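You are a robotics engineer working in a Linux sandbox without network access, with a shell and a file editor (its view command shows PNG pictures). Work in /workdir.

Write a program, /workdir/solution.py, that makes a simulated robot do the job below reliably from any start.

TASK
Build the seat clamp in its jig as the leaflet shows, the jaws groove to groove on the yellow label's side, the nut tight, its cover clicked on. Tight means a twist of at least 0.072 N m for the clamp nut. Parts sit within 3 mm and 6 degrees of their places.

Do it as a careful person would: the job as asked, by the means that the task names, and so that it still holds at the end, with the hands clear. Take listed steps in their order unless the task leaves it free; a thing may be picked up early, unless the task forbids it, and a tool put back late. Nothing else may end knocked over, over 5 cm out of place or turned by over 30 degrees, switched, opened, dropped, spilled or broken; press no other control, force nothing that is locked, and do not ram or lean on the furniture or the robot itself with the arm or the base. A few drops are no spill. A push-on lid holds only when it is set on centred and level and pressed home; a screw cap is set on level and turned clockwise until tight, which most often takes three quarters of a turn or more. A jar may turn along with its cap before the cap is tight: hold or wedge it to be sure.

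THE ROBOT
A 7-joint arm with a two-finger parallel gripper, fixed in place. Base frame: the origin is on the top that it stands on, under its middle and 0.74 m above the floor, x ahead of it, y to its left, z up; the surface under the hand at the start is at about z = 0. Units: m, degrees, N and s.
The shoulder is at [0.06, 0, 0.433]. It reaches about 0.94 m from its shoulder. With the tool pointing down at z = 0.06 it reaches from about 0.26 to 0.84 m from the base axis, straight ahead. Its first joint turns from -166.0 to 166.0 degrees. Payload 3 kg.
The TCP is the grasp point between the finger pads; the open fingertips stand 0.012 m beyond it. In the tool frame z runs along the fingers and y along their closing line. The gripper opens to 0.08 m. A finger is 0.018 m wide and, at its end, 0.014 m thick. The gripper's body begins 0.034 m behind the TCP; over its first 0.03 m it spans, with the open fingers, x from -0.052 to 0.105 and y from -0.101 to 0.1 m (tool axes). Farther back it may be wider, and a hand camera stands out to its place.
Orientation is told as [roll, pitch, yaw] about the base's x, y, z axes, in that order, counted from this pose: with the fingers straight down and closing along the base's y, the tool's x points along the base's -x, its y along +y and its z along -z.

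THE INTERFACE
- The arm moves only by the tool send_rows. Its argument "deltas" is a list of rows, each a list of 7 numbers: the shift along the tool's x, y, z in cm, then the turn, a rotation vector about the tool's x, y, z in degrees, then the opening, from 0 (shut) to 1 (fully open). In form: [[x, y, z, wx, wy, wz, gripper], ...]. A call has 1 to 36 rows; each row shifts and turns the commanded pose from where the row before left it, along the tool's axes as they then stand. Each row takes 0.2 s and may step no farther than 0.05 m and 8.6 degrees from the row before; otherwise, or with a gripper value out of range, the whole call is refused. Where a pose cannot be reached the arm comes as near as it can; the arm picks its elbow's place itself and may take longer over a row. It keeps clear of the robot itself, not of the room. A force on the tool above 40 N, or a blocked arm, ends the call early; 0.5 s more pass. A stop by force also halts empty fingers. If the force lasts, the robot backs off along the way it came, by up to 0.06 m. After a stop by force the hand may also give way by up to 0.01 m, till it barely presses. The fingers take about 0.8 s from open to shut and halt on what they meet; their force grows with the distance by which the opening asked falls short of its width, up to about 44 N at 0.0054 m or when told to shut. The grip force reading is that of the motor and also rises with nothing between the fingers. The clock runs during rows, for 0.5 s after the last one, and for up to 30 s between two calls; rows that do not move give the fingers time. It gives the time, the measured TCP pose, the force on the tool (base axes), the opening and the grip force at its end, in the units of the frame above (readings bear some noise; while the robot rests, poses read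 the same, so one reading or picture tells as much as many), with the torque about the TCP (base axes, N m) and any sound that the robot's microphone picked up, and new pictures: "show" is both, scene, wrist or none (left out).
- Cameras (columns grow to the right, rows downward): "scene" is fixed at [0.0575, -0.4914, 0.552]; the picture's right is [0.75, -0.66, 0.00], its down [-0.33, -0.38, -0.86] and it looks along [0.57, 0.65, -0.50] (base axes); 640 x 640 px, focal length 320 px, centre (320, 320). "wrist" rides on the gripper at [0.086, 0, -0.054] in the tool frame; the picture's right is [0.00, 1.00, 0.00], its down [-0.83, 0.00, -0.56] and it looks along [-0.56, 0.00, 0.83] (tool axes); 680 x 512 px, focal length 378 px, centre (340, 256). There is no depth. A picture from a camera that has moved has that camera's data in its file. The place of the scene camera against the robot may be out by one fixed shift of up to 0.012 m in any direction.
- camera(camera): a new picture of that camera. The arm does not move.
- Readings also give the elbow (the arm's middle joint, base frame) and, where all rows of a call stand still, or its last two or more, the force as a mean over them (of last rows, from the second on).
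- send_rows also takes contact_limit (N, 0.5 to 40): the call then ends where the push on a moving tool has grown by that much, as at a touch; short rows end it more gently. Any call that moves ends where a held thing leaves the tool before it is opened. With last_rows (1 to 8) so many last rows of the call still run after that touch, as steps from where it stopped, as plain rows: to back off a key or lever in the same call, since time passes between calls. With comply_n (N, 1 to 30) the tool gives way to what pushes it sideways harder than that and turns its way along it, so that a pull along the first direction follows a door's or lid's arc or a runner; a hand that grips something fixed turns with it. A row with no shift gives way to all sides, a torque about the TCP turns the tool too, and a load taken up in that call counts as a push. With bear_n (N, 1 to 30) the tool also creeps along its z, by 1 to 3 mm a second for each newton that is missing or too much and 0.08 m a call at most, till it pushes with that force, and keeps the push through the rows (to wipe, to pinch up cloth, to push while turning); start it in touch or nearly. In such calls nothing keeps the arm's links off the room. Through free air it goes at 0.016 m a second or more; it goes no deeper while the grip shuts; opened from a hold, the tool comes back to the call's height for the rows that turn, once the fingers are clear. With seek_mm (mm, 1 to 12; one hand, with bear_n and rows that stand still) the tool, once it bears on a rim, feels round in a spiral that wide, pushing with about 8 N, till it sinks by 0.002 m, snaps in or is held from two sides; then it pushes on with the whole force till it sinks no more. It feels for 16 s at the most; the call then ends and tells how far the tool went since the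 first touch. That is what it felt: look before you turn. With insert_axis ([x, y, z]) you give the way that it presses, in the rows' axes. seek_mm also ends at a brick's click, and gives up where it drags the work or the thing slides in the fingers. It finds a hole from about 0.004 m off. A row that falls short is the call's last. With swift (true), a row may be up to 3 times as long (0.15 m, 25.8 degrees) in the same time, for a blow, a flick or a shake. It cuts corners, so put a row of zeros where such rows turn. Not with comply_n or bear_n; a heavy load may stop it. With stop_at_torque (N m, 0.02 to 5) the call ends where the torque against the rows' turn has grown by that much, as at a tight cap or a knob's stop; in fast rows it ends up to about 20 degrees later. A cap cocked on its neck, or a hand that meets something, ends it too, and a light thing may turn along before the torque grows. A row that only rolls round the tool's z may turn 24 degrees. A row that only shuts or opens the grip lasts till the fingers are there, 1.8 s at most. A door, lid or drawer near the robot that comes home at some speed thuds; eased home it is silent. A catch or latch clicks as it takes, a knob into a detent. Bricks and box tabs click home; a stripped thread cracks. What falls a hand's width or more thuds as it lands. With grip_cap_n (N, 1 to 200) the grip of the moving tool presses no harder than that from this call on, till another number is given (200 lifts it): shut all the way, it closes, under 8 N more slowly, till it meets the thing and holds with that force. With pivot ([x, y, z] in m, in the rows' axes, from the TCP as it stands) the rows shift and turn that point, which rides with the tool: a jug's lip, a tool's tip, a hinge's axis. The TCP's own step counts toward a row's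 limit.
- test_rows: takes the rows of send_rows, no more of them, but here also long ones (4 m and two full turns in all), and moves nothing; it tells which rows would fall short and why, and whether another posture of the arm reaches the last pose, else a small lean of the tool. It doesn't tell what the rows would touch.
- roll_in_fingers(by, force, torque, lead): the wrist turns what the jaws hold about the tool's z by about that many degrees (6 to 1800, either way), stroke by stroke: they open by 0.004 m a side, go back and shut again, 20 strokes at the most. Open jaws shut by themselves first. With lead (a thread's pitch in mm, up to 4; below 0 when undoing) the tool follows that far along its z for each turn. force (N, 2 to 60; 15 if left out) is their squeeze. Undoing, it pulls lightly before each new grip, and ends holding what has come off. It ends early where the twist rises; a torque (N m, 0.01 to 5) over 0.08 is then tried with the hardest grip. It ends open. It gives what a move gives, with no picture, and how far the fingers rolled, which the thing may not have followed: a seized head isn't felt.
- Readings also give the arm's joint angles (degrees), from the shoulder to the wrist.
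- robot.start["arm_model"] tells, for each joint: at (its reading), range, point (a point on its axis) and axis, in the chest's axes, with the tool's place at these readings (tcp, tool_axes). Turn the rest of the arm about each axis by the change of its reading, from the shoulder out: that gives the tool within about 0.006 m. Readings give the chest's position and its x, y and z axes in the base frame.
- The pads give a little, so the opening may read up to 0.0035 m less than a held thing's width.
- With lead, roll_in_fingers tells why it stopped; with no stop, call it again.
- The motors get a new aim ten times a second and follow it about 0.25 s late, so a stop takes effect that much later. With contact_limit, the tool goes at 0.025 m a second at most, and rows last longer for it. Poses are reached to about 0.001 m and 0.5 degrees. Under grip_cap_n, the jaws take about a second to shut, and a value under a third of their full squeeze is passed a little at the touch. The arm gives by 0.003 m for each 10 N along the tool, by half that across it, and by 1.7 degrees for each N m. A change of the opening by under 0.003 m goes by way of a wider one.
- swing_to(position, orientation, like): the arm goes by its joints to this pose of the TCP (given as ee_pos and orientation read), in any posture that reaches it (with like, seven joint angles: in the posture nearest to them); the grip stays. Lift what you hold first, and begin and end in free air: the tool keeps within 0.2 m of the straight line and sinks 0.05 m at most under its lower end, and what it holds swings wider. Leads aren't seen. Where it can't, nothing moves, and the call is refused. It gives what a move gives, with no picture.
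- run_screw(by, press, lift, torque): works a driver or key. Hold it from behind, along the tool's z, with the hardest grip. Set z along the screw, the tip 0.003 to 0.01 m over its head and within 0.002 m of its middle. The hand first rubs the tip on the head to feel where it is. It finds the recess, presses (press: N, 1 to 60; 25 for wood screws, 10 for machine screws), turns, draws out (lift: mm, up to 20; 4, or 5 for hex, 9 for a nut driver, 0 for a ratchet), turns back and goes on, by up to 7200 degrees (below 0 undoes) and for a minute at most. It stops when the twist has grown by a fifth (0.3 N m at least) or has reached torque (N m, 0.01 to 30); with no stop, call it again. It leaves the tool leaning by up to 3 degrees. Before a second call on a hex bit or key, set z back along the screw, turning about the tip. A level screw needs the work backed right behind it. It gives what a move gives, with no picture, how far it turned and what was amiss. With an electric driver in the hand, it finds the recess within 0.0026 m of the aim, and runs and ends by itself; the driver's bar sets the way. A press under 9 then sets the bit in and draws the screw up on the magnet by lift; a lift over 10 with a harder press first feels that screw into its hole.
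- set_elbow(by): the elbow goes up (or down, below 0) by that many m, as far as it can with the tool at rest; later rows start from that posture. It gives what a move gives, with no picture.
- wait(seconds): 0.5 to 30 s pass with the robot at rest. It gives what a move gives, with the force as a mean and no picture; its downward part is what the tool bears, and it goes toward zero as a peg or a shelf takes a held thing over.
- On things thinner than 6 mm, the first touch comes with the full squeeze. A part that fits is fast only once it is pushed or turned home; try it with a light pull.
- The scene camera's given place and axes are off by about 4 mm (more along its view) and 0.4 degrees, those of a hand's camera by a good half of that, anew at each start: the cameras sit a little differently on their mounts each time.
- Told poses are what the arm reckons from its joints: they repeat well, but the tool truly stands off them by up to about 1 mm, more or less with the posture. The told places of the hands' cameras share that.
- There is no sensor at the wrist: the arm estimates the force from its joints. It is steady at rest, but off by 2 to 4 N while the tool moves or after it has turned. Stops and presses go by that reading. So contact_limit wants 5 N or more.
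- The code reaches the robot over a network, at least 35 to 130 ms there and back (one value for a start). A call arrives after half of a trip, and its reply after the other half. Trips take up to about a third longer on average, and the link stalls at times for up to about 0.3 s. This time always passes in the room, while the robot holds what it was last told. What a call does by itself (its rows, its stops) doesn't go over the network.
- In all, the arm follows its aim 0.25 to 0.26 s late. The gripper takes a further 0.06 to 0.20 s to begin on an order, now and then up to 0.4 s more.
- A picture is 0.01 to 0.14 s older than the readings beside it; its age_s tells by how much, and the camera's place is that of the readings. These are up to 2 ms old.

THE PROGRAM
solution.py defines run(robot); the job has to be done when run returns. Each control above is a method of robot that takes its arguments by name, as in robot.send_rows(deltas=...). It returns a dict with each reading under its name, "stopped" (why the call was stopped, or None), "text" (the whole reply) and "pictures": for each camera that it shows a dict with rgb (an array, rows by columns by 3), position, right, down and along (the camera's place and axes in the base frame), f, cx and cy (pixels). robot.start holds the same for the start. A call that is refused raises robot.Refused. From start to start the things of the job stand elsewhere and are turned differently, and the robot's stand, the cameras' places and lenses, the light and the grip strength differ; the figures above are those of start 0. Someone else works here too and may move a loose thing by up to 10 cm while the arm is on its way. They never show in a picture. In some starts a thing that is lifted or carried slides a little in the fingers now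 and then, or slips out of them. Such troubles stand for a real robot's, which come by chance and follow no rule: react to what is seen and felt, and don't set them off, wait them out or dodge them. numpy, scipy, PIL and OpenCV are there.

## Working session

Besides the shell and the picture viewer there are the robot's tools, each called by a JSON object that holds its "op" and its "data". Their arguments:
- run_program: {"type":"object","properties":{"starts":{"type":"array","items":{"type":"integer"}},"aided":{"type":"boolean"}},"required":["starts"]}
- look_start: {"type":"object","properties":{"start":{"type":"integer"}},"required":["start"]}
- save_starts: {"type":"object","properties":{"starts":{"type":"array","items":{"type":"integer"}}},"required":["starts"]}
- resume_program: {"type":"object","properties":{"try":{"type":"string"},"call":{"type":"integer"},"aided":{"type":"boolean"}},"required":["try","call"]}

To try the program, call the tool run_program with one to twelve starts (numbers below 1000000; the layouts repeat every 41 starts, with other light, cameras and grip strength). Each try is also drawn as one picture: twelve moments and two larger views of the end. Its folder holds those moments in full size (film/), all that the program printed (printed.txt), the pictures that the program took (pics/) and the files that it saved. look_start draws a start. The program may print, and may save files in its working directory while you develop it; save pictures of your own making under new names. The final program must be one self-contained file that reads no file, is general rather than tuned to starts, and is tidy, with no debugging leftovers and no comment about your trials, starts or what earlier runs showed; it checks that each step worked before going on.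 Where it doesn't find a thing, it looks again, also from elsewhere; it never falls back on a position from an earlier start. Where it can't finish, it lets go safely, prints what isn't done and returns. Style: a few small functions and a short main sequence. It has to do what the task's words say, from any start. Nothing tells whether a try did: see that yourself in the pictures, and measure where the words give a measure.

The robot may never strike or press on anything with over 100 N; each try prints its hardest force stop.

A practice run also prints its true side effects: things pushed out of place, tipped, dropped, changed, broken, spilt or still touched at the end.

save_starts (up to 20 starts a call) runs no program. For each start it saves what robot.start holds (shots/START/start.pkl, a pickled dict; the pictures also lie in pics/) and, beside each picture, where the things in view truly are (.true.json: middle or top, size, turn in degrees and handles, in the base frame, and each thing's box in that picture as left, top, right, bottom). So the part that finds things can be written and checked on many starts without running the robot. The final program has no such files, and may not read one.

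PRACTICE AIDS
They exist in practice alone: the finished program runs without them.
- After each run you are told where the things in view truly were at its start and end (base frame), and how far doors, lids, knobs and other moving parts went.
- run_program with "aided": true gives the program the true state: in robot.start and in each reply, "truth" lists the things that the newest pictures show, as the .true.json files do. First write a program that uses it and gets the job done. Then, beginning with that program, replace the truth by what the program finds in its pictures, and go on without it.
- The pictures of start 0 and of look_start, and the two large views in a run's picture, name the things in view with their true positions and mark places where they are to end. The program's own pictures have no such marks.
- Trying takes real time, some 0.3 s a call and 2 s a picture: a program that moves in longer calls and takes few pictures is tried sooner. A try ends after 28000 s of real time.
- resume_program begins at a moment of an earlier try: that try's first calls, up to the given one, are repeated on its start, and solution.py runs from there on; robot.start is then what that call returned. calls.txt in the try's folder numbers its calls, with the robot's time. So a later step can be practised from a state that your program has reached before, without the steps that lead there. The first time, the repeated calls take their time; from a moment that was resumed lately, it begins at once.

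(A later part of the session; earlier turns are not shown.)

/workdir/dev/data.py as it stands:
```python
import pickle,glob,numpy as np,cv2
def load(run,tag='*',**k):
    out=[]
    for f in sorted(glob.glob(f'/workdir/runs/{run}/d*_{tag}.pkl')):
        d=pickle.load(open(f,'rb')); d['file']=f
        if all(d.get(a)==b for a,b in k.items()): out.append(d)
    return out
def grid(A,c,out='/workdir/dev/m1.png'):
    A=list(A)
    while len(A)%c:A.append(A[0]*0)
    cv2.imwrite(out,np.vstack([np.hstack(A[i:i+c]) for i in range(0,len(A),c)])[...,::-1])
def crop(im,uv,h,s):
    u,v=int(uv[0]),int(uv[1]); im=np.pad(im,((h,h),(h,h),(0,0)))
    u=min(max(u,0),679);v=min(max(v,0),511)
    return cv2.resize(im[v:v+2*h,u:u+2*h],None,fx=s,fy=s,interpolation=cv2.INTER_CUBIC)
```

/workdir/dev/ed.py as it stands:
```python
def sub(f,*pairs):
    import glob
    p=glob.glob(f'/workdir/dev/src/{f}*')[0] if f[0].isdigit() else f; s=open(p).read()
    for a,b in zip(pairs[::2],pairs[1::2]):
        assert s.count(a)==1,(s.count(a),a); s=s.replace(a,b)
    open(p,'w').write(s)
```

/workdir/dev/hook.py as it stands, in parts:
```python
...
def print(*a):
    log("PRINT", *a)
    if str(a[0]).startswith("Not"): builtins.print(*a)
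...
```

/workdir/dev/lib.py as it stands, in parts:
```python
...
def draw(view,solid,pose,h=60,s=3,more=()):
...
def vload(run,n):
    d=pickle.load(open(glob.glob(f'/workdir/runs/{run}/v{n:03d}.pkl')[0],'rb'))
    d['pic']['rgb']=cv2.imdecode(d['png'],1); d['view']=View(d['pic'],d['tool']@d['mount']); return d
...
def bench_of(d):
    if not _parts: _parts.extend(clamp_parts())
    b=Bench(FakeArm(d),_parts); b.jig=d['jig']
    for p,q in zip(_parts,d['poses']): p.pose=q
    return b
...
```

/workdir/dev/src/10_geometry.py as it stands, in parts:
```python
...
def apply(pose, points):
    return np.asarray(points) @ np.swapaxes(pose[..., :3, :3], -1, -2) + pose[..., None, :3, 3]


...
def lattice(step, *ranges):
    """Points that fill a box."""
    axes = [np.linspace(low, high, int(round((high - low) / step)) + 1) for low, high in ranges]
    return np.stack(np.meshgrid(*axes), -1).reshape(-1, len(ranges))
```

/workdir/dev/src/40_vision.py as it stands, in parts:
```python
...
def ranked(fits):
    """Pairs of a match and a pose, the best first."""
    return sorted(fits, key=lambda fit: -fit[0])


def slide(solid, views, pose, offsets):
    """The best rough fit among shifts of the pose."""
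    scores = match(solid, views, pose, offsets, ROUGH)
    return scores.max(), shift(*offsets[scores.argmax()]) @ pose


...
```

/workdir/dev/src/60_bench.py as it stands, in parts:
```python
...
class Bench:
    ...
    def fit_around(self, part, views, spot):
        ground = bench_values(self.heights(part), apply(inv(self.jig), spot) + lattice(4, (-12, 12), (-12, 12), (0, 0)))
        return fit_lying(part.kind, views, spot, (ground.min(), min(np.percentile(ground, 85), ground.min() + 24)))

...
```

```bash
cd /workdir/dev; cat src/60* src/70*
```

```text
# ---------------------------------------------------------------- where things are

BENCH_CORNER = np.array([-540, -460])  # of the maps of the bench, which have 1 mm cells in the jig's frame
BENCH = np.stack(np.meshgrid(np.arange(1100), np.arange(860)), -1) + BENCH_CORNER
BODY_BALLS = np.vstack([  # of 10 mm radius, in the tool's frame
    lattice(20, (-12, 12), (-92, 92), (-44, -44)), lattice(23, (-23, 23), (-92, 92), (-85, -62)),  # palm
    lattice(14, (-44, -44), (-7, 7), (-80, -52)), lattice(14, (84, 98), (-7, 7), (-74, -60)),  # camera and its clamp
    lattice(40, (-40, 40), (-80, 80), (-120, -120)), lattice(50, (-50, 50), (-50, 50), (-250, -200)),  # wrist
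])
FINGER_POINTS = np.vstack([  # from the middle of a pad's face outwards
    lattice(4.5, (-9, 9), (0, 14), (12, 12)), lattice(7, (-9, 9), (0, 14), (4, 4)),
    lattice(9, (-9, 9), (0, 18), (-5, -5)), lattice(11, (-11, 11), (4, 26), (-26, -15)),
])
ON_TABLE = ((-20, -200, 0), (-120, -200, 0), (80, -200, 0))
ON_EDGE = ((-65, -90, 12), (65, -90, 12))  # of the board, where the hand can lean farther
SURVEYS = (((0, -10), (-170, -40), (170, -40)), ((-170, 70), (170, 70), (170, -170), (-170, -170)))


def bench_values(image, points):
    """A map's values under points in the jig's frame."""
    cells = np.rint(points[..., :2] - BENCH_CORNER).astype(int)
    return image[cells[..., 1].clip(0, image.shape[0] - 1), cells[..., 0].clip(0, image.shape[1] - 1)]


class Relief:
    """The heights of what stands on the bench, to keep the hand clear of it."""

    def __init__(self, heights, jig):
        self.from_base = inv(jig)
        self.for_fingers = np.dstack([widened(heights, 1), widened(heights, 3)])
        self.for_body = np.dstack([widened(heights, 12), widened(heights, 18)]) + 10

    def gaps(self, tools, points, heights):
        """How far the lowest of the points is above what is near to it, and above what is a little farther."""
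        points = apply((self.from_base @ tools).astype("f4"), points.astype("f4"))
        return (points[..., 2:] - bench_values(heights, points)).min(-2).T

    def crowding(self, tools, widths, openings):
        """A cost that grows as the hand comes near to something; infinite where it would meet it."""
        spread = [np.multiply.outer(np.broadcast_to(half, len(tools)), [[0, 1, 0]]) for half in (widths / 2, openings / 2)]
        finger = np.concatenate([FINGER_POINTS[:20] + spread[0], FINGER_POINTS + spread[1]], axis=1)
        fingers = self.gaps(tools, np.concatenate([finger, finger * (1, -1, 1)], axis=1), self.for_fingers)
        body = self.gaps(tools, BODY_BALLS, self.for_body)
        cost = (fingers[1] < -0.8) + np.clip((8 - body[1]) / 3, 0, 2)
        return np.where((fingers[0] > -0.8) & (body[0] > 2.5), cost, np.inf)


class Bench:
    """Finds the jig and the parts with the hand's camera, and keeps track of them."""

    def __init__(self, arm, parts):
        self.arm, self.parts = arm, parts
        self.jig = self.clutter = None

    def find_jig(self):
        bearing = bearing_of(self.arm.tool)
        for swing in (0, 40, -40, 80, -80, 20, -20):
            way = np.clip(bearing + swing, -150, 150)
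            self.arm.travel(shift(SHOULDER[0]) @ turn("z", way) @ tool_pose((300, 0, 340), 0))
            fits = ranked(fit_jig(self.arm.look()))
            if fits and fits[0][0] > JIG_MATCH:
                self.jig = shift(*fits[0][1][:2, 3]) @ turn("z", yaw_of(fits[0][1]))
                return
        raise Missing("the jig is nowhere in sight")

    def overhead(self, x, y):
        """The tool pose in which the camera looks straight down on a place in the jig's frame."""
        return self.jig @ tool_pose((x, y + 40, 280), 90, 34)

    def calibrate(self):
        """Measures the jig's pose and the camera's place on the hand, from views of the jig from several sides."""
        views, tools, marks = [], [], JigMarks.edges(None, 5)[0]
        for pose in [self.overhead(0, 0)] + [self.jig @ tool_pose((0, 0, LOOK_HEIGHT), yaw) for yaw in (270, 180, 90)]:
            self.arm.travel(pose)
            views.append(self.arm.look())
            tools.append(self.arm.tool)

        def misses(change):
            result = [change / (3, 3, 3, 0.3, 0.3, 0.3, 20, 20, 1, 0.1, 0.1, 5)]
            for view, tool, pixels in zip(views, tools, seen):
                view.camera = tool @ nudged(self.arm.mount, change[:6])
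                result.append(0.3 * (view.pixels(apply(nudged(self.jig, change[6:]), marks)) - pixels).ravel())
            return np.concatenate(result)

        change = np.zeros(12)
        for spread in (14, 4, 4):
            offsets, seen = lattice(2, (-spread, spread), (-spread, spread), (-spread / 2, spread / 2)), []
            for view in views:
                guess = slide(JigMarks, [view], nudged(self.jig, change[6:]), offsets)[1]
                seen.append(view.pixels(apply(refine(JigMarks, [view], guess, (5, 5, 5, 0.5, 0.5, 2))[1], marks)))
            change = least_squares(misses, change, loss="soft_l1").x
        if misses(change).std() > 0.4:
            raise Trouble("the views of the jig disagree")
        self.arm.mount, self.jig = nudged(self.arm.mount, change[:6]), nudged(self.jig, change[6:])

    @cached_property
    def fixed_heights(self):
        """The board with what is fixed to it, the leaflet that leans behind it, and the robot's stand."""
        x, y = BENCH.transpose(2, 0, 1)
        heights = np.where(y > 228, np.minimum((y - 210) * 1.73, 270), 0)
        for middle_x, middle_y, half_x, half_y, top in FIXTURES:
            heights[(abs(x - middle_x) <= half_x) & (abs(y - middle_y) <= half_y)] = top
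        base_x, base_y = (BENCH @ self.jig[:2, :2].T + self.jig[:2, 3]).transpose(2, 0, 1)
        heights[(base_x < 148) & (base_y > -130) & (base_y < 232)] = 102
        return heights.astype("f4")

    def heights(self, without):
        heights = self.fixed_heights.copy()
        for part in self.others(without):
            skin = apply(inv(self.jig) @ part.pose, part.kind.solid.skin)
            column, row = np.rint(skin[:, :2] - BENCH_CORNER).astype(int).clip(0, np.array(heights.shape[::-1]) - 1).T
            np.maximum.at(heights, (row, column), skin[:, 2])
        return heights

    def relief(self, without=None):
        return Relief(self.heights(without), self.jig)

    def others(self, part):
        return [other for other in self.parts if other is not part and other.pose is not None]

    def room(self, part, point):
        """How far a point is from the other loose parts, up to what the hand needs."""
        return min([130] + [length(other.middle - point) for other in self.others(part) if not self.seated(other)])

    def survey(self, places):
        """Maps of the bench, seen from above these places: how much stands out there, is blue, and is red."""
        floor = np.where(abs(self.fixed_heights - 30) < 20, 12, 0)
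        points = apply(self.jig, np.dstack([BENCH, np.where(self.fixed_heights == JIG_TOP, JIG_TOP, floor) + 6]))
        total = np.zeros((*floor.shape, 4), "f4")
        self.arm.grip(OPEN)
        for pose in (self.overhead(*place) for place in places):
            if self.arm.reaches(pose):
                self.arm.travel(pose)
                view = self.arm.look()
                total += sample(striking(view), view.pixels(points))
        return total[..., :3] / np.maximum(total[..., 3:], 1) * (widened(self.fixed_heights, 2) < 60)[..., None]

    def take_stock(self):
        """Notes how the bench looks before the work, and finds the parts that have no peg."""
        for part in self.parts:
            part.pose = None if part.peg is None else self.jig @ part.peg
        maps = self.survey(SURVEYS[0])
        self.clutter = widened(maps[..., CONTRAST], 2)
        for part in self.parts:
            if part.pose is None and not self.try_spots(part, maps[..., part.kind.colour], self.jig[:3, 3]):
                self.search(part)

    def look_at(self, point):
        """Two close views of a point from different sides."""
        arm, views = self.arm, []
        ways = np.array(list(product(range(0, 360, 30), (0, 50, -40), (0, 60, -60))))
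        tools = np.array([tool_pose((*point[:2], LOOK_HEIGHT), yaw_of(self.jig) + yaw) @ shift(x, y) for yaw, x, y in ways])
        costs = strain(tools) + self.relief().crowding(tools, OPEN, OPEN) + length(ways[:, 1:]) / 25
        arm.grip(OPEN)
        while len(views) < 2 and np.isfinite(costs).any():
            choice = np.argmin(costs + abs(wrist_of(tools) - wrist_of(arm.aim)) / 100 + abs(wrist_of(tools) - 50) / 120)
            if arm.reaches(tools[choice]):
                arm.travel(tools[choice])
                views.append(arm.look())
                costs[length((tools @ arm.mount - views[-1].camera)[:, :3, 3]) < 70] = np.inf
            costs[choice] = np.inf
        return views

    def accept(self, part, fits, margin=0.0):
        """Takes the best fit that isn't another part for the part's pose, if it is good enough."""
        for score, pose in ranked(fits):
            middle = apply(pose, part.kind.solid.middle)[0]
            in_stack = length(middle[:2] - self.jig[:2, 3]) < 12 and middle[2] < part.seat[2, 3] - part.travel - 2.5
            if score >= part.kind.least_match + margin and self.room(part, middle) > 7 and not in_stack:
                part.pose = part.kind.upright(pose)
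                return True
        return False

    def fit_around(self, part, views, spot):
        ground = bench_values(self.heights(part), apply(inv(self.jig), spot) + lattice(4, (-12, 12), (-12, 12), (0, 0)))
        return fit_lying(part.kind, views, spot, (ground.min(), min(np.percentile(ground, 85), ground.min() + 24)))

    def try_spots(self, part, marks, near):
        """Looks closely at the most marked places on a map of the bench, till the part is found."""
        marks = blurred(marks, 0.4 * part.kind.solid.size)
        rows, columns = np.nonzero((marks == widened(marks, 12)) & (marks > 0.06))
        spots = apply(self.jig, np.c_[BENCH[rows, columns], np.zeros(len(rows))])
        for index in np.argsort(-marks[rows, columns] / (400 + length(spots - near)))[:4]:
            views = self.look_at(spots[index])
            if views and self.accept(part, self.fit_around(part, views, spots[index])):
                return True
        return False

    def search(self, part):
        """Looks over the whole bench for a part, first where something has changed."""
        part.pose, near = None, self.arm.tool[:3, 3]
        standing = self.heights(part)
        known = widened(((standing > 12) & (standing != JIG_TOP)).astype("f4"), 5)
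        for clutter, places in product((self.clutter, 0), SURVEYS):
            marks = self.survey(places)[..., part.kind.colour]
            if part.kind.colour == CONTRAST:
                marks = np.maximum(marks - clutter - known, 0)
            if self.try_spots(part, marks, near):
                return
        raise Missing(f"the {part.name} is nowhere in sight")

    def find(self, part):
        """Measures a part's pose: where it was last, along the bolt if it went onto that, or else anywhere."""
        views = [] if part.pose is None else self.look_at(part.middle)
        if views:
            place = (inv(self.jig) @ part.pose)[:3, 3]
            span = (-1 - part.travel, max(4, BOLT_TIP + 4 - place[2])) if length(place[:2]) < 4 else (-2, 2)
            fits = list(fit_near(part.kind, views, part.pose, *span))
            if self.accept(part, fits, 0.09):
                return
            fits += [fit_leaning(part.kind.solid, views, fits[0][1]), *self.fit_around(part, views, part.middle)]
            if self.accept(part, fits):
                return
        self.search(part)

    def misfit(self, part):
        """How the part is shifted and turned from its seat."""
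        errors = np.array([difference(self.jig @ part.seat, part.pose @ same) for same in part.kind.alike])
        error = errors[length(errors[:, 3:]).argmin()]
        return error * (1, 1, 1, 1, 1, not part.kind.is_round)

    def seated(self, part):
        error = self.misfit(part)
        if part.snaps and self.arm.heard_snap:
            return length(error[:3]) < 8
        slant = 10 if part.kind.is_round else 6
        return length(error[:2]) < 2.6 and -2.2 - part.travel < error[2] < 2.2 and length(error[3:]) < slant

    def free_spot(self, part, places):
        """A level frame at the first of the places that is well away from the loose parts."""
        return max((self.jig @ shift(*place) for place in places), key=lambda spot: self.room(part, spot[:3, 3]))


# ---------------------------------------------------------------- choosing a grasp

REGRASP = 6  # cost of setting a part down on its way
TRIES = 14  # moves for one part
NUT_TORQUE, THREAD_PITCH = 0.13, 1.25


def grasp_costs(bench, relief, grasps, pose):
    """What each grasp costs with the part at this pose."""
    tools, costs = pose @ grasps.pose, np.full(len(grasps), np.inf)
    usable = (tools[:, 2, 2] < -0.4) & (abs(tools[:, 2, 1]) < 0.55)
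    askew, tools, grasps = abs(tools[usable, 2, 1]), levelled(tools[usable]), grasps[usable]
    off_label = 0.25 * (1 + tools[:, :3, 0] @ bench.jig[:3, 1])
    costs[usable] = 5 * askew + off_label + strain(tools) + relief.crowding(tools, grasps.width, grasps.opening)
    return costs


def leeway(part):
    """From how far above its seat a part may be let go, because the bolt or the pocket guides it from there."""
    return 4 if part.entry == JIG_TOP else max(0, BOLT_TIP - 3 - part.kind.heights(part.seat)[1])


def plan(bench, part):
    """The grasp and the end pose for a part's next move, and whether that is its seat or a stop to regrasp it."""
    kind, relief, grasps = part.kind, bench.relief(part), part.kind.grasps
    seats = [bench.jig @ part.seat @ same for same in kind.alike]
    stops = [bench.free_spot(part, places) @ turn("z", yaw) @ rest
             for places, yaw, rest in product((ON_TABLE, ON_EDGE), range(0, 360, 90), kind.rests[:3])]
    ends = [shift(z=leeway(part)) @ seat for seat in seats] + stops
    putting = np.array([grasp_costs(bench, relief, grasps, end) for end in ends])
    putting[:len(seats), ~grasps.for_fitting] = np.inf
    picking = grasp_costs(bench, relief, grasps, part.pose) + grasps.cost
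    for failed in part.failed_grips:
        picking += 1.5 * similar(part.pose @ grasps.pose, failed)
    onward = np.r_[np.zeros(len(seats)), np.full(len(stops), np.inf)]
    for _ in range(3):
        once_held = (putting + onward[:, None]).min(0) + grasps.cost
        onward[len(seats):] = REGRASP + (putting[len(seats):] + once_held).min(1)
    for _ in range(60):
        total = picking + putting + onward[:, None]
        end, choice = np.unravel_index(total.argmin(), total.shape)
        if np.isinf(total[end, choice]):
            break
        grasp = grasps[choice]
        first, second = levelled(part.pose @ grasp.pose), levelled(ends[end] @ grasp.pose)
        if bench.arm.reaches(first, second):
            return grasp, (seats + stops)[end], end < len(seats)
        (putting[end] if bench.arm.reaches(first) else picking)[similar(grasps.pose, grasp.pose)] = np.inf
    raise Trouble("no grasp reaches it")


def similar(poses, pose):
    return (length((poses - pose)[:, :3, 3]) < 15) & (abs(poses - pose)[:, :3, :3].max((1, 2)) < 0.15)


# ---------------------------------------------------------------- moving the parts

def close_on(arm, tool, grasp):
    """Lowers the open fingers round a part and shuts them."""
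    arm.settle(shift(z=30) @ tool)
    if arm.lower(tool) > 3.5:
        raise Trouble("the fingers met something")
    arm.grip(0)
    if not 0.7 * grasp.width < arm.width < grasp.width + 5:
        arm.grip(grasp.opening)
        raise Trouble("the fingers missed it")


def pick(bench, part, grasp):
    """Lifts a part, and gives the tool's pose in the part's frame."""
    arm = bench.arm
    arm.grip(grasp.opening)
    arm.travel(shift(z=30) @ levelled(part.pose @ grasp.pose))
    score, part.pose = refine(part.kind.solid, [arm.look()], part.pose, (0.6, 0.6, 0.3, 1, 1, 2))
    if score < 0.18:
        raise Trouble("it has moved")
    tool = levelled(part.pose @ grasp.pose)
    part.failed_grips.append(tool)
    close_on(arm, tool, grasp)
    part.failed_grips.pop()
    hold = grasp.pose @ shift(*difference(tool, arm.tool)[:3] * (1, 0, 1))
    arm.move(shift(z=15) @ arm.aim, step=5)
    return hold


def check_hold(bench, part, hold):
    """One look over the jig tells how the part sits in the fingers, and just where the jig is from here."""
    view = bench.arm.look()
    if not bench.arm.holding:
        raise Trouble("it slipped out of the fingers")
    score, jig = refine(JigMarks, [view], bench.jig, (0.5, 0.5, 0.02, 0.01, 0.01, 0.3))
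    if score > JIG_MATCH:
        bench.jig = jig
    return fit_held(part.kind.solid, view, bench.arm.tool, hold)


def insert(bench, part, grasp, hold, seat):
    """Threads a held part onto the bolt, or the bolt into its pocket, as far as the hand can go, and lets go."""
    arm, seat = bench.arm, inv(bench.jig) @ seat
    above = shift(z=part.entry + 6 - part.kind.heights(seat)[0])
    arm.travel(raised(above @ bench.jig @ seat @ hold))
    part.pose = bench.jig @ seat
    for offset in (0, 0, 1.2, -1.2, 2.4, -2.4):
        hold = check_hold(bench, part, hold)
        arm.move(above @ bench.jig @ seat @ hold, step=10)
        hold = check_hold(bench, part, hold)
        tool = bench.jig @ seat @ hold
        tool = shift(*offset * np.cross(tool[:3, 1], (0, 0, 1))) @ tool
        raises = np.arange(0, leeway(part) + 2, 0.5)
        free = np.isfinite(bench.relief(part).crowding(np.array([shift(z=up - 1.5) @ tool for up in raises]),
                                                       grasp.width, grasp.opening))
        if not free.any():
            raise Trouble("it sits too badly in the fingers")
        depth = raises[free][0] or -2.5
        arm.settle(above @ tool)
        short = depth + arm.lower(shift(z=depth) @ tool, 2 * TOUCH if part.snaps else TOUCH)
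        if short < leeway(part) + 1.8 or arm.heard_snap:
            arm.grip(grasp.opening)
            return
        arm.move(shift(z=10) @ above @ tool, step=8)
    raise Trouble("it doesn't go on")


def set_down(bench, part, hold, end, opening):
    """Lowers a held part to the table and lets go."""
    arm, tool = bench.arm, levelled(end @ hold)
    arm.travel(shift(z=30) @ tool)
    arm.lower(shift(z=-0.5) @ tool)
    arm.grip(opening)
    part.pose = end


def free_hand(bench, part):
    """Puts what the hand still holds on the table, and lifts the hand clear."""
    arm = bench.arm
    with suppress(Trouble):
        if arm.holding:
            spot = bench.free_spot(part, ON_TABLE)
            arm.travel(spot @ tool_pose((0, 0, 90), 90, np.clip(pitch_of(arm.aim), -25, 45)))
            part.pose = spot @ part.kind.rests[0]
            arm.lower(shift(z=-76) @ arm.aim)
    with suppress(Trouble):
        arm.grip(arm.opening or min(arm.width + 10, OPEN))
        arm.rise()


def install(bench, part):
    """Brings a part to its seat from wherever it lies, and goes on till the camera shows it there."""
    for _ in range(TRIES):
        try:
            bench.arm.rise()
            bench.find(part)
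            if bench.seated(part):
                return
            grasp, end, is_seat = plan(bench, part)
            hold = pick(bench, part, grasp)
            if is_seat:
                insert(bench, part, grasp, hold, end)
            else:
                set_down(bench, part, hold, end, grasp.opening)
        except Trouble as trouble:
            print(f"{part.name}: {trouble}; trying again")
            free_hand(bench, part)
    raise Trouble(f"the {part.name} would not go into its place")


def turn_nut(arm, nut):
    """Gives the nut a few turns, and tells whether it came tight."""
    tools = np.array([tool_pose(nut.middle + (0, 0, 10.3), yaw_of(nut.pose) + yaw) for yaw in range(30, 390, 60)])
    tool = tools[abs(wrist_of(tools)).argmin()]
    arm.grip(26)
    arm.travel(raised(tool))
    arm.settle(shift(z=12) @ tool)
    arm.lower(tool)
    return arm.screw(900, NUT_TORQUE, THREAD_PITCH)


def tighten(bench, nut):
    """Screws the nut down till it is tight and the camera shows it on the washer."""
    for _ in range(7):
        tight = False
        with suppress(Trouble):
            tight = turn_nut(bench.arm, nut)
        install(bench, nut)
        if tight and bench.misfit(nut)[2] < 1.5 - nut.travel:
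            return
    raise Trouble("the nut would not tighten")


def press_home(bench, cover):
    """Presses on the cover with the fingertips, unless it has clicked on already."""
    arm = bench.arm
    for force in (20, 32):
        if not arm.heard_snap:
            tool = tool_pose(cover.middle + (0, 0, 12), bearing_of(cover.pose))
            arm.grip(3)
            arm.travel(shift(z=20) @ tool)
            arm.lower(tool, force)
            arm.rise()
    if not arm.heard_snap:
        raise Trouble("the cover did not click")


def run(robot):
    bench = Bench(Arm(robot), clamp_parts())
    left = list(bench.parts)
    try:
        bench.find_jig()
        bench.calibrate()
        bench.take_stock()
        for part in bench.parts:
            install(bench, part)
            if part.travel:
                tighten(bench, part)
            if part.snaps:
                press_home(bench, part)
            left.remove(part)
        with suppress(Trouble):
            bench.arm.travel(bench.overhead(0, 0))
    except (Trouble, Missing, robot.Refused) as trouble:
        print(f"Not done: {', '.join(part.name for part in left)} ({trouble})")
        free_hand(bench, left[0])
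```

{"op": "resume_program", "data": {"try": "022_start14", "call": 57, "aided": true}}

```text
start 14: the program ran to its end; ended at 168 s after 30 calls; force stops 0; side effects: clamp bolt is still touched; picture: runs/024_start14/film.png
truly, at the start (base frame, m): square bolt middle [0.682, 0.237, 0.049], turned -135.0 degrees; washer middle [0.541, 0.336, 0.025], turned -135.0 degrees; black jaw middle [0.589, 0.387, 0.028], turned -135.0 degrees; silver jaw middle [0.646, 0.33, 0.028], turned 45.0 degrees; post band middle [0.488, 0.311, 0.024], turned -27.0 degrees; silver jaw middle [0.377, 0.061, 0.028], turned -135.0 degrees; black jaw middle [0.32, 0.118, 0.028], turned 45.0 degrees; washer middle [0.371, 0.166, 0.025], turned -135.0 degrees; clamp nut middle [0.428, 0.11, 0.028], turned -135.0 degrees; nut cover middle [0.71, 0.174, 0.019], turned 91.0 degrees; clamp leaflet middle [0.73, -0.02, 0.133], turned -134.0 degrees; clamp work board middle [0.534, 0.173, 0.015], turned -135.0 degrees; clamp jig middle [0.513, 0.194, 0.033], turned -135.0 degrees
truly, at the end (base frame, m): square bolt middle [0.508, 0.2, 0.061], turned -135.0 degrees; washer middle [0.541, 0.336, 0.025], turned -135.0 degrees; black jaw middle [0.589, 0.387, 0.028], turned -135.0 degrees; silver jaw middle [0.646, 0.33, 0.028], turned 45.0 degrees; post band middle [0.488, 0.311, 0.024], turned -27.0 degrees; silver jaw middle [0.377, 0.061, 0.028], turned -135.0 degrees; black jaw middle [0.32, 0.118, 0.028], turned 45.0 degrees; washer middle [0.371, 0.166, 0.025], turned -135.0 degrees; clamp nut middle [0.428, 0.11, 0.028], turned -135.0 degrees; nut cover middle [0.71, 0.174, 0.019], turned 91.0 degrees; clamp jig middle [0.513, 0.194, 0.033],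 turned -135.0 degrees; clamp work board middle [0.534, 0.173, 0.015], turned -135.0 degrees; clamp leaflet middle [0.73, -0.02, 0.133], turned -134.0 degrees
.2, 1.6] 0.0076 [-2.0, 36.2, 19.8, 132.6, -40.7, 17.0, 98.5] stopped in row 3: the force on the tool changed by as much as was asked; the commanded pose now lies on the row's line, as far along as the tool got [([0.505, 0.202, 0.071], 1)]
short 11.9
seek 105.8 [0.5043, 0.2015, 0.0767] [0.4, -0.2, -44.9] [-0.4, 1.1, 1.2] 0.0076 [1.0, 37.3, 16.7, 132.1, -41.9, 15.1, 100.2] stopped in row 3: it sank and bears again, or is held from two sides; the commanded pose is now the measured one [([0.505, 0.201, 0.061], 0)]
{'mean force': [-0.45, 1.09, 3.59], 'the tool went since the first touch': [0.0009, -0.0006, -0.0099]}
short 11.3
seek 116.0 [0.5046, 0.1999, 0.0768] [1.2, 0.6, -44.7] [0.5, 1.6, -1.1] 0.0076 [0.5, 37.3, 16.7, 132.6, -40.5, 13.8, 98.3] stopped in row 3: it sank and bears again, or is held from two sides; the commanded pose is now the measured one [([0.505, 0.2, 0.061], 2)]
{'mean force': [-1.99, -0.26, 3.39], 'the tool went since the first touch': [-0.0016, -0.002, 0.0001]}
short 11.7
seek 123.3 [0.5058, 0.2018, 0.0766] [0.0, 0.3, -44.9] [0.9, 1.2, 0.1] 0.0076 [1.4, 37.3, 16.7, 131.8, -39.1, 15.6, 97.7] stopped in row 3: it sank and bears again, or is held from two sides; the commanded pose is now the measured one [([0.506, 0.202, 0.061], 1)]
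{'mean force': [-0.1, -0.61, 2.95], 'the tool went since the first touch': [0.0008, -0.0015, -0.0098]}
short 11.6
seek 141.3 [0.5077, 0.1981, 0.0764] [0.1, 0.5, -45.0] [1.0, 0.2, 1.5] 0.0076 [2.1, 37.1, 15.7, 132.0, -37.0, 15.0, 95.8] stopped in row 3: it sank and bears again, or is held from two sides; the commanded pose is now the measured one [([0.507, 0.199, 0.061], 6)]
{'mean force': [-1.32, -0.04, 3.98], 'the tool went since the first touch': [0.0026, -0.0028, -0.0002]}
short 11.3
seek 156.7 [0.5082, 0.1991, 0.0759] [0.1, 0.5, -44.7] [-1.8, 0.3, 0.1] 0.0076 [3.0, 37.1, 15.0, 132.0, -35.6, 14.7, 94.4] stopped in row 3: it sank and bears again, or is held from two sides; the commanded pose is now the measured one [([0.508, 0.2, 0.061], 5)]
{'mean force': [-0.18, 0.38, 4.92], 'the tool went since the first touch': [0.0044, -0.0013, -0.01]}
short 10.5
seek 167.5 [0.5091, 0.1994, 0.076] [-1.0, 0.9, -45.1] [-0.6, -2.1, 0.3] 0.0076 [3.1, 37.2, 15.4, 131.3, -33.5, 16.4, 93.2] stopped in row 3: it sank and bears again, or is held from two sides; the commanded pose is now the measured one [([0.508, 0.2, 0.061], 5)]
{'mean force': [0.06, -1.16, 3.38], 'the tool went since the first touch': [0.003, -0.0011, -0.0091]}
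```

```bash
cd /workdir/dev; cat lib.py; cat p2.py; python - <<'E'
import pickle
s=pickle.load(open('/workdir/shots/19/start.pkl','rb'))
print(s.keys()); print(s['arm_model'])
E
```

```text
import glob,sys,pickle,time
sys.path.insert(0,'/workdir/dev')
for f in sorted(glob.glob('/workdir/dev/src/*.py')): exec(compile(open(f).read(),f,'exec'))
inverse=inv
from data import load,grid,crop
np.set_printoptions(precision=2,suppress=True,linewidth=200)
def T(R,p):
    M=np.eye(4); M[:3,:3]=R; M[:3,3]=np.array(p)*1000; return M
def told(pic): return T(np.array([pic['right'],pic['down'],pic['along']]).T,pic['position'])
def tool_of(d): return T(d['R'],d['p'])
def draw(view,solid,pose,h=60,s=3,more=()):
    c=view.pixels(apply(pose,[getattr(solid,'middle',(0,0,34))]))[0]; c=np.clip(c.astype(int),0,[679,511])
    im=crop((255*(view.rgb/255.)**0.7).astype('u1'),c,h,s).copy()
    for (so,po),col in zip([(solid,pose),*more],[(0,255,0),(255,0,255),(255,255,0)]):
        pts,ac=view.outline(so,po,0.6)
        for u in (view.pixels(apply(po,pts))-c+h+0.5)*s-0.5:
            u=np.round(u).astype(int)
            if 0<=u[0]<im.shape[1] and 0<=u[1]<im.shape[0]: im[u[1],u[0]]=col
    return im[::-1,::-1]
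CAL=pickle.load(open('/workdir/dev/cal.pkl','rb'))
BJ=black_jaw_shape;SJ=silver_jaw_shape
SH=dict(bolt=bolt_shape,w1=washer_shape,b1=BJ,s1=SJ,band=band_shape,s2=SJ,b2=BJ,w2=washer_shape,nut=nut_shape,cover=cover_shape)
FL=turn('y',180)
HOME=dict(bolt=shift(-150,100,49),w1=shift(-120,-70,25),b1=shift(-190,-70,27.7),s1=shift(-190,10,28)@FL,s2=shift(190,10,28),b2=shift(190,-70,27.7)@FL,w2=shift(120,-70,25),nut=shift(120,10,28))
HOME.update(b1=shift(-190,-70,27.9),b2=shift(190,-70,27.9)@FL,s1=shift(-190,10,28.4)@FL,s2=shift(190,10,28.4),w1=shift(-120,-70,25.4),w2=shift(120,-70,25.4),nut=shift(120,10,28.4))
def true_thing(d,name=None,p=None):
    c=[t for t in d['truth'] if t['name']==(name or d['name'])]
    return min(c,key=lambda t:np.linalg.norm(t['centre']-(d['p'] if p is None else p))) if c else None
def vload(run,n):
    d=pickle.load(open(glob.glob(f'/workdir/runs/{run}/v{n:03d}.pkl')[0],'rb'))
    d['pic']['rgb']=cv2.imdecode(d['png'],1); d['view']=View(d['pic'],d['tool']@d['mount']); return d
class FakeArm:
    def __init__(s,d): s.aim=s.tool=d['tool']; s.mount=d['mount']; s.opening=80
    def reaches(s,*a): return True
_parts=[]
def bench_of(d):
    if not _parts: _parts.extend(clamp_parts())
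    b=Bench(FakeArm(d),_parts); b.jig=d['jig']
    for p,q in zip(_parts,d['poses']): p.pose=q
    return b
def tl(b,p): q=inv(b.jig)@p; return f"{q[:3,3].round(1)} yaw {yaw_of(q):.0f} pitch {pitch_of(p):.0f}"
import re
NAMES=["bolt","lower washer","lower black jaw","lower silver jaw","band","upper silver jaw","upper black jaw","upper washer","nut","cover"]
def finds(pat):
    out=[]
    for f in sorted(glob.glob(f'/workdir/runs/{pat}/log.txt')):
        run=f.split('/')[-2]
        for l in open(f):
            m=re.search(r' v(\d+)\] accept ([a-z ]+) \[',l)
            if m and glob.glob(f'/workdir/runs/{run}/v{int(m[1])+1:03d}.pkl'): out.append((run,int(m[1]),NAMES.index(m[2])))
    return out
def case(run,n,k):
    a,b,c=[vload(run,n+i) for i in (-1,0,1)]
    return [a['view'],b['view']],c['poses'][k],b
def holds(pat):
    """(run, view number, part index, hold as the program believed right after the pick) for each first look at a held part"""
    out=[]
    for f in sorted(glob.glob(f'/workdir/runs/{pat}/log.txt')):
        run=f.split('/')[-2]; first=False
        for l in open(f):
            m=re.search(r'\] plan ([a-z ]+) w .*-> \[(.*?)\] yaw (\S+) pitch (\S+)',l)
            if m: k=NAMES.index(m[1]); tool=tool_pose(np.array(m[2].split(),float),float(m[3]),float(m[4]))
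            m=re.search(r'\] picked .*\[(.*?)\]',l)
            if m: off=np.array(m[1].split(),float); first=2
            m=re.search(r' v(\d+)\] hold',l)
            if m and first: first-=1; out.append((run,int(m[1]),k,tool@shift(*off)))
    return out
from lib import *
def chain(b,part,verbose=True):
    for i in range(5):
        t=time.time()
        try: g,end,seat=plan(b,part)
        except Trouble as e:
            if verbose: print('   FAIL',e)
            return None
        if verbose: print(f'   w{g.width} o{g.opening} c{g.cost:.1f}',tl(b,levelled(part.pose@g.pose)),f'roll {levelled(part.pose@g.pose)[2,1]:.2f} ->',tl(b,end@g.pose),seat,f'{time.time()-t:.1f}s')
        if seat: return i
        part.pose=part.kind.upright(nudged(end,np.random.randn(6)*(1,1,.4,.7,.7,3)))
if __name__=='__main__':
  for run,n,k in (('018_start6',66,4),('018_start19',105,9),('018_start37',107,9),('018_start27',66,4),('018_start38',66,4)):
    d=vload(run,n); b=bench_of(d); part=b.parts[k]; print(run,part.name); chain(b,part)
  for n,k in ((14,0),(21,1),(28,2),(35,3),(49,5),(65,7),(72,8)):
    for r in b.parts[k].kind.rests:
      d=vload('017_start0',n); b=bench_of(d); part=b.parts[k]; part.pose=b.jig@shift(-60,120,12)@turn('z',30)@r; print(part.name,r[2,:3]); chain(b,part)
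dict_keys(['stopped', 'text', 't', 'ee_pos', 'orientation', 'force', 'wrist_torque', 'width', 'grip_force', 'joint angles', 'elbow', 'chest position', 'chest axes', 'pictures', 'arm_model'])
{'at': [0.38, -10.5, 0.87, 149.6, 0.27, 41.07, 0.83], 'range': [[-164.0, 164.0], [-99.0, 99.0], [-164.0, 164.0], [6.0, 174.0], [-164.0, 164.0], [-33.0, 179.0], [-209.0, 119.0]], 'point': [[0.06, 0.0, 0.0], [0.06, 0.0, 0.0], [0.0024, -0.0004, 0.3107], [0.0835, 0.0014, 0.3258], [0.3972, 0.0075, 0.0895], [0.3972, 0.0075, 0.0895], [0.4849, 0.0091, -0.0177]], 'axis': [[0.0, 0.0, 1.0], [-0.0067, 1.0, 0.0], [-0.1822, -0.0012, 0.9833], [-0.0216, 0.9998, -0.0028], [0.6546, 0.012, -0.7559], [-0.018, 0.9998, 0.0003], [-0.003, 0.0003, -1.0]], 'slides': [False, False, False, False, False, False, False], 'tcp': [0.4846, 0.0092, -0.1177], 'tool_axes': [[-1.0, -0.0035, 0.003], [-0.0035, 1.0, 0.0003], [-0.003, 0.0003, -1.0]]}
```

```bash
cd /workdir/runs; for s in 19 4; do echo "=== $s"; grep -n "accept cover\|plan cover\|unreach\|PRINT" 022_start$s/log.txt | cut -c1-230 | uniq -f3 | head -24; done
```

```text
=== 19
4:[55s 102r v12] accept cover [0.69, 0.69, 0.64, 0.63] [322.2 -67.4   6.6] misfit [ -90.1  129.9 -124.5   -0. ] ERR [ 0.3 -0.9 -0.1] tilt 180/180 tyaw -153
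86:[669s 1200r v83] accept cover [0.71, 0.36] [321.6 -67.9   6.5] misfit [ -90.2    3.7 -179.2    0. ] ERR [-0.2 -1.3 -0.2] tilt 179/180 tyaw -153
87:[669s 1213r v83] unreachable [312.9 -63.2  15.4] yaw -28 pitch -24 [-65.  -98.9  33.6] yaw -90 pitch 65
88:[669s 1214r v83] unreachable [312.9 -63.2  15.4] yaw -28 pitch -24
89:[669s 1215r v83] unreachable [321.6 -66.   13.2] yaw 92 pitch 15 [-66.6 -90.9  25.4] yaw -150 pitch 15
90:[669s 1216r v83] unreachable [320.7 -66.3  13.2] yaw 122 pitch 15 [-65.9 -91.6  25.4] yaw -120 pitch 15
91:[669s 1217r v83] unreachable [320.7 -66.3  13.2] yaw 122 pitch 15
92:[669s 1218r v83] unreachable [320.1 -67.   13.2] yaw 152 pitch 14 [-65.  -91.8  25.4] yaw -90 pitch 15
93:[669s 1218r v83] unreachable [320.1 -67.   13.2] yaw 152 pitch 14
94:[669s 1220r v83] plan cover w 23.4 38.4 cost 0.4 [319.9 -67.9  13.2] yaw -178 pitch 14 -> [-64.1 -91.6  25.4] yaw -60 pitch 15 False
97:[695s 1241r v84] PRINT cover: out of reach, approached as far as the arm can; trying again
100:[710s 1277r v86] unreachable [  0.  30. 280.] yaw 90 pitch 34
101:[710s 1277r v86] unreachable [-170.   -0.  280.] yaw 90 pitch 34
102:[710s 1277r v86] unreachable [170.  -0. 280.] yaw 90 pitch 34
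104:[710s 1278r v86] unreachable [-170.  110.  280.] yaw 90 pitch 34
105:[710s 1279r v86] unreachable [170. 110. 280.] yaw 90 pitch 34
106:[710s 1279r v86] unreachable [ 170. -130.  280.] yaw 90 pitch 34
107:[710s 1279r v86] unreachable [-170. -130.  280.] yaw 90 pitch 34
109:[710s 1280r v86] unreachable [  0.  30. 280.] yaw 90 pitch 34
110:[710s 1281r v86] unreachable [-170.   -0.  280.] yaw 90 pitch 34
111:[710s 1281r v86] unreachable [170.  -0. 280.] yaw 90 pitch 34
113:[710s 1282r v86] unreachable [-170.  110.  280.] yaw 90 pitch 34
114:[710s 1282r v86] unreachable [170. 110. 280.] yaw 90 pitch 34
115:[710s 1282r v86] unreachable [ 170. -130.  280.] yaw 90 pitch 34
=== 4
4:[55s 104r v13] accept cover [0.55, 0.52, 0.48, 0.48] [ 285.8 -135.4    6.9] misfit [-89.8   0.    0.   -0. ] ERR [0.4 0.9 0.7] tilt 0/0 tyaw 175
39:[256s 374r v44] PRINT band: it has moved; trying again
92:[710s 1228r v92] accept cover [0.51, 0.43] [ 286.  -135.4    6.6] misfit [-90.1   0.4   0.1   0. ] ERR [0.  0.9 0.3] tilt 0/0 tyaw 175
93:[710s 1239r v92] unreachable [ 285.2 -134.5   13.5] yaw 128 pitch 10 [  0.    1.2 103.6] yaw 90 pitch 10
94:[710s 1240r v92] unreachable [ 285.2 -134.5   13.5] yaw 128 pitch 10
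95:[710s 1241r v92] unreachable [ 284.9 -135.    13.5] yaw 158 pitch 10 [  0.    1.2 103.6] yaw 90 pitch 10
96:[710s 1241r v92] unreachable [ 284.9 -135.    13.5] yaw 158 pitch 10
97:[710s 1242r v92] unreachable [ 285.7 -133.6   13.3] yaw 98 pitch 15 [ -0.9   1.6 103.5] yaw 120 pitch 15
98:[710s 1243r v92] unreachable [ 285.7 -133.6   13.3] yaw 98 pitch 15
99:[710s 1244r v92] plan cover w 23.4 38.4 cost 0.4 [ 285.2 -134.5   13.5] yaw -52 pitch -10 -> [  0.   -1.2 103.6] yaw 90 pitch -10 True
100:[722s 1249r v92] PRINT cover: out of reach, approached as far as the arm can; trying again
101:[733s 1261r v94] accept cover [0.55, 0.47] [ 286.2 -135.5    6.7] misfit [-90.    0.3   0.2  -0. ] ERR [0.3 0.7 0.5] tilt 0/0 tyaw 175
102:[733s 1283r v94] unreachable [ 285.9 -134.4   13.6] yaw 107 pitch 10 [  0.    1.2 103.6] yaw 90 pitch 10
103:[733s 1284r v94] unreachable [ 285.9 -134.4   13.6] yaw 107 pitch 10
104:[733s 1285r v94] unreachable [ 285.3 -134.8   13.6] yaw 137 pitch 10 [  0.    1.2 103.6] yaw 90 pitch 10
105:[733s 1286r v94] unreachable [ 285.3 -134.8   13.6] yaw 137 pitch 10
106:[733s 1287r v94] plan cover w 23.4 38.4 cost 0.4 [ 285.3 -134.8   13.6] yaw -43 pitch -10 -> [  0.   -1.2 103.6] yaw 90 pitch -10 True
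109:[767s 1320r v95] PRINT cover: out of reach, approached as far as the arm can; trying again
112:[777s 1345r v97] unreachable [  0.  30. 280.] yaw 90 pitch 34
113:[777s 1345r v97] unreachable [-170.    0.  280.] yaw 90 pitch 34
114:[777s 1346r v97] unreachable [170.   0. 280.] yaw 90 pitch 34
116:[777s 1346r v97] unreachable [-170.  110.  280.] yaw 90 pitch 34
117:[777s 1347r v97] unreachable [170. 110. 280.] yaw 90 pitch 34
118:[777s 1347r v97] unreachable [ 170. -130.  280.] yaw 90 pitch 34
```

```bash
cd /workdir/runs; for s in 27 38; do echo "=== $s"; grep -n "band\|unreach\|PRINT" 022_start$s/log.txt | cut -c1-230 | uniq -f3 | head -16; grep cal 022_start$s/log.txt; done; tail -5 022_start19/calls.txt | cut -c1-300
```

```text
=== 27
3:[41s 63r v10] accept band [0.55, 0.19, 0.18, 0.18] [-273.5   17.2   25.8] misfit [-35.6 -22.8 -19.2 106.5] ERR [ 0.1  0.4 -1.1] tilt 26/25 tyaw 107
38:[257s 398r v42] accept band [0.61, 0.59] [-272.4   17.1   26.2] misfit [-35.2 -22.6 -18.  105.8] ERR [ 0.4 -0.4 -0.5] tilt 25/25 tyaw 107
39:[257s 402r v42] unreachable [-292.    12.1   33. ] yaw -164 pitch -27 [ 0.  15.6 96.2] yaw 90 pitch -50
40:[257s 402r v42] unreachable [-292.    12.1   33. ] yaw -164 pitch -27
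41:[257s 402r v42] PRINT band: no grasp reaches it; trying again
42:[265s 410r v44] accept band [0.61, 0.58] [-272.5   17.1   26.2] misfit [-35.2 -22.6 -17.8 106. ] ERR [ 0.3 -0.4 -0.5] tilt 25/25 tyaw 107
43:[265s 413r v44] unreachable [-292.1   12.1   33. ] yaw -163 pitch -27 [ 0.  15.6 96.2] yaw 90 pitch -50
44:[265s 414r v44] PRINT band: no grasp reaches it; trying again
45:[274s 423r v46] accept band [0.6, 0.56] [-273.1   17.3   25.8] misfit [-35.6 -22.5 -17.8 106.4] ERR [-0.3 -0.3 -0.8] tilt 25/25 tyaw 107
46:[274s 427r v46] unreachable [-294.2   11.3   29.2] yaw -163 pitch -27 [ 0.  18.7 93.6] yaw 90 pitch -50
47:[274s 427r v46] unreachable [-294.2   11.3   29.2] yaw -163 pitch -27
48:[274s 427r v46] PRINT band: no grasp reaches it; trying again
49:[282s 437r v48] accept band [0.62, 0.58] [-273.2   17.2   25.6] misfit [-35.8 -22.4 -17.8 106.2] ERR [-0.3 -0.3 -1.1] tilt 25/25 tyaw 107
50:[282s 440r v48] unreachable [-294.3   11.3   28.9] yaw -163 pitch -27 [ 0.  18.7 93.6] yaw 90 pitch -50
51:[282s 441r v48] PRINT band: no grasp reaches it; trying again
52:[290s 450r v50] accept band [0.62, 0.58] [-273.4   17.6   25.3] misfit [-36.1 -22.3 -17.8 106.4] ERR [-0.6  0.  -1.3] tilt 25/25 tyaw 107
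[23s 24r v5] cal [ 90.    1.8 -56.9] [575.8 201.2  -0.3] -134.94
=== 38
3:[43s 67r v10] reject band [0.26, 0.26, 0.26, 0.14]
5:[69s 104r v15] reject band [0.27, 0.25, 0.24, 0.16]
6:[69s 108r v15] unreachable [-170.  110.  280.] yaw 90 pitch 34
8:[95s 146r v20] reject band [0.25, 0.25, 0.21, 0.14]
10:[122s 188r v25] reject band [0.25, 0.25, 0.24, 0.16]
11:[122s 194r v25] unreachable [-170.  110.  280.] yaw 90 pitch 34
13:[148s 233r v30] reject band [0.24, 0.23, 0.21, 0.16]
14:[148s 233r v30] PRINT Not done: bolt, lower washer, lower black jaw, lower silver jaw, band, upper silver jaw, upper black jaw, upper washer, nut, cover (the band is nowhere in sight)
20:[159s 239r v30]     post band [-289.3   22.1   19.1] 87 26
[24s 25r v5] cal [ 87.7   1.4 -60. ] [575.5 201.4   0. ] -135.1
430 717.1 s test_rows
431 717.1 s test_rows
432 717.2 s test_rows
433 717.3 s test_rows
434 718.1 s send_rows
```

```bash
cd /workdir/dev; cat > g6.py <<'E'
from lib import *
a,c=vload('022_start38',9),vload('022_start38',10); b=bench_of(c); part=b.parts[4]; views=[a['view'],c['view']]
t=[t for t in c['truth'] if t['name']=='post band'][0]; print(t); spot=np.array(t['centre'])*1000
t0=time.time(); fits=ranked(b.fit_around(part,views,spot*(1,1,0))); print(time.time()-t0)
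for s,p in fits: print(round(s,2),apply(p,part.kind.solid.middle)[0]-spot,Rotation.from_matrix(p[:3,:3]).as_euler('ZYX',degrees=True))
ims=[draw(v,part.kind.solid,fits[0][1],70,3) for v in views]+[cv2.resize(v.rgb[::-1,::-1],(420,420)) for v in views]
grid(ims,2)
E
OMP_NUM_THREADS=1 python g6.py; grep -n "def grid" -A8 data.py
```

```text
{'name': 'post band', 'centre': [0.796, 0.39, 0.019], 'size': [0.022, 0.053, 0.027], 'yaw': -48.0, 'tilt': 26, 'foot_top_z': [-0.004, 0.043]}
9.48836374282837
0.26 [-0.87 -0.59 -7.3 ] [-49.27  -2.14   1.77]
0.26 [-0.75 -0.44 -7.5 ] [-49.6   -2.13   1.76]
0.26 [ 0.13  0.2  -8.54] [-50.15  -0.18   4.6 ]
0.17 [ 0.37 -2.67 -7.56] [-39.24  -0.04   4.93]
0.11 [15.38 -6.44 -6.99] [49.72 89.95 16.55]
0.1 [  7.47 -11.27  -6.1 ] [ -3.7   89.87 -17.97]
0.09 [15.   -5.35 -9.46] [44.35 67.11 22.93]
0.09 [13.4  -5.93 -7.1 ] [35.05 67.82 15.01]
8:def grid(A,c,out='/workdir/dev/m1.png'):
9-    A=list(A)
10-    while len(A)%c:A.append(A[0]*0)
11-    cv2.imwrite(out,np.vstack([np.hstack(A[i:i+c]) for i in range(0,len(A),c)])[...,::-1])
12-def crop(im,uv,h,s):
13-    u,v=int(uv[0]),int(uv[1]); im=np.pad(im,((h,h),(h,h),(0,0)))
14-    u=min(max(u,0),679);v=min(max(v,0),511)
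15-    return cv2.resize(im[v:v+2*h,u:u+2*h],None,fx=s,fy=s,interpolation=cv2.INTER_CUBIC)
```

View /workdir/dev/m1.png

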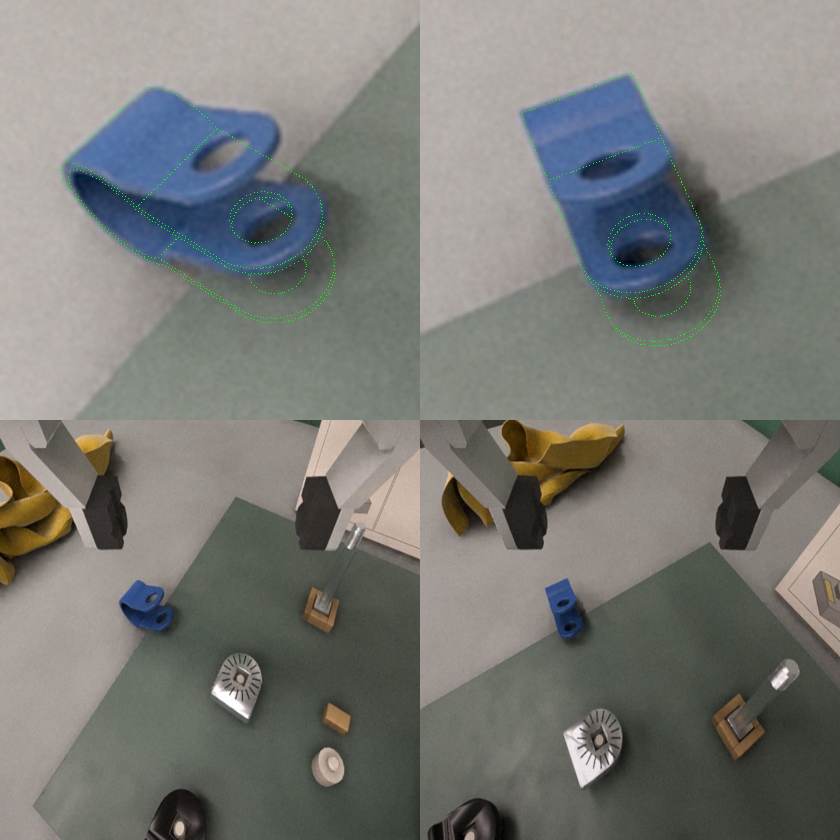

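```bash
cd /workdir/dev; python - <<'E'
from ed import sub
sub('40','''    offsets = lattice(1.2, *[(-2.4, 2.4)] * 3)
    fit = slide(solid, views, pose, offsets)
    for angle in (16, 16, 8, 8):
        tips''','''    offsets = lattice(1, *[(-4, 4)] * 3)
    fit = slide(solid, views, pose, offsets)
    for angle, step in ((26, 2), (14, 1.2), (14, 1.2), (7, 1)):
        tips''','fit[1] @ each, offsets) for','fit[1] @ each, offsets * step) for')
E
OMP_NUM_THREADS=1 python g6.py; cat g2.py; cat g4.py
```

```text
{'name': 'post band', 'centre': [0.796, 0.39, 0.019], 'size': [0.022, 0.053, 0.027], 'yaw': -48.0, 'tilt': 26, 'foot_top_z': [-0.004, 0.043]}
15.352075099945068
0.49 [-0.82 -0.04 -0.06] [-48.67  -0.69 -25.81]
0.49 [-0.71  0.01 -0.19] [-48.67  -0.67 -25.73]
0.26 [ 0.13  0.2  -8.54] [-50.15  -0.18   4.6 ]
0.17 [ 0.37 -2.67 -7.56] [-39.24  -0.04   4.93]
0.11 [15.38 -6.44 -6.99] [49.72 89.95 16.55]
0.1 [  7.47 -11.27  -6.1 ] [ -3.7   89.87 -17.97]
0.09 [ 16.29  -4.51 -10.18] [42.3  64.85 18.44]
0.09 [ 15.76  -4.66 -10.39] [42.81 64.92 21.26]
from lib import *
import collections
P=clamp_parts(); R=collections.defaultdict(list)
def loc(so,vs,pose,zr=(-2,2)): return refine(so,vs,slide(so,vs,pose,lattice(1,(-2,2),(-2,2),zr))[1],(1.5,1.5,1.5,3,3,6))
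seen=set()
for c in finds(sys.argv[1]):
    vs,pose,d=case(*c); k=c[2]; so=P[k].kind.solid
    if pose is None: continue
    seat=length((inv(d['jig'])@pose)[:2,3])<5
    key=(c[0],k,seat)
    if key in seen: continue
    seen.add(key)
    t=loc(so,vs,pose)[0]; f=loc(so,vs,pose@turn('y',180))[0]; r=loc(so,vs,pose@turn('z',180))[0]; r9=loc(so,vs,pose@turn('z',90))[0]
    nx=loc(P[k+1].kind.solid,vs,d['jig']@P[k+1].seat,(-1,max(4,102-P[k+1].seat[2,3])))[0] if seat and k<9 else 0
    R[k,seat].append((t,f,r,r9,nx))
for (k,seat),v in sorted(R.items()):
    v=np.array(v); print(f"{NAMES[k]:18s} {'seat' if seat else 'free'} true {v[:,0].min():.2f}-{v[:,0].max():.2f} margin flip {(v[:,0]-v[:,1]).min():.2f} rot {(v[:,0]-v[:,2]).min():.2f} r90 {(v[:,0]-v[:,3]).min():.2f} next-absent {v[:,4].max():.2f}",(v[:,0]-v[:,1]).round(2))
from lib import *
import collections
P=clamp_parts(); R=collections.defaultdict(list)
def loc(so,vs,pose,zr=(-2,2)): return refine(so,vs,slide(so,vs,pose,lattice(1,(-2,2),(-2,2),zr))[1],(1.5,1.5,1.5,3,3,6))
seen=set()
for c in finds('01[78]_start[0135]'):
    vs,pose,d=case(*c); k=c[2]
    if pose is None: continue
    seat=length((inv(d['jig'])@pose)[:2,3])<5
    if seat or (c[0],k) in seen: continue
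    seen.add((c[0],k))
    for j in {2:[1],3:[0,2],6:[5],8:[7]}.get(k,[]):
        p=d['jig']@P[j].peg
        for jj in ([j,8] if j in(1,7) else [j]):
            pp=p@shift(z=3*(jj==8))
            R[NAMES[jj],'peg'].append((loc(P[jj].kind.solid,vs,pp)[0],ranked(fit_lying(P[jj].kind,vs,p[:3,3],(12,24)))[0][0]))
    if k==4:
        for j in (0,1,2,3,4,8,9):
            p=d['jig']@shift(0,62,12); R[NAMES[j],'cleat'].append((0,ranked(fit_lying(P[j].kind,vs,p[:3,3],(12,34)))[0][0]))
    if k in(1,2,5,8,9):
        for j in (1,2,3,8,9):
            if P[j].kind is not P[k].kind: R[NAMES[j],'on '+NAMES[k]].append((0,ranked(fit_lying(P[j].kind,vs,pose[:3,3],(12,24) if k!=9 else (0,12)))[0][0]))
for k,v in sorted(R.items()): print(k,np.array(v).max(0))
```

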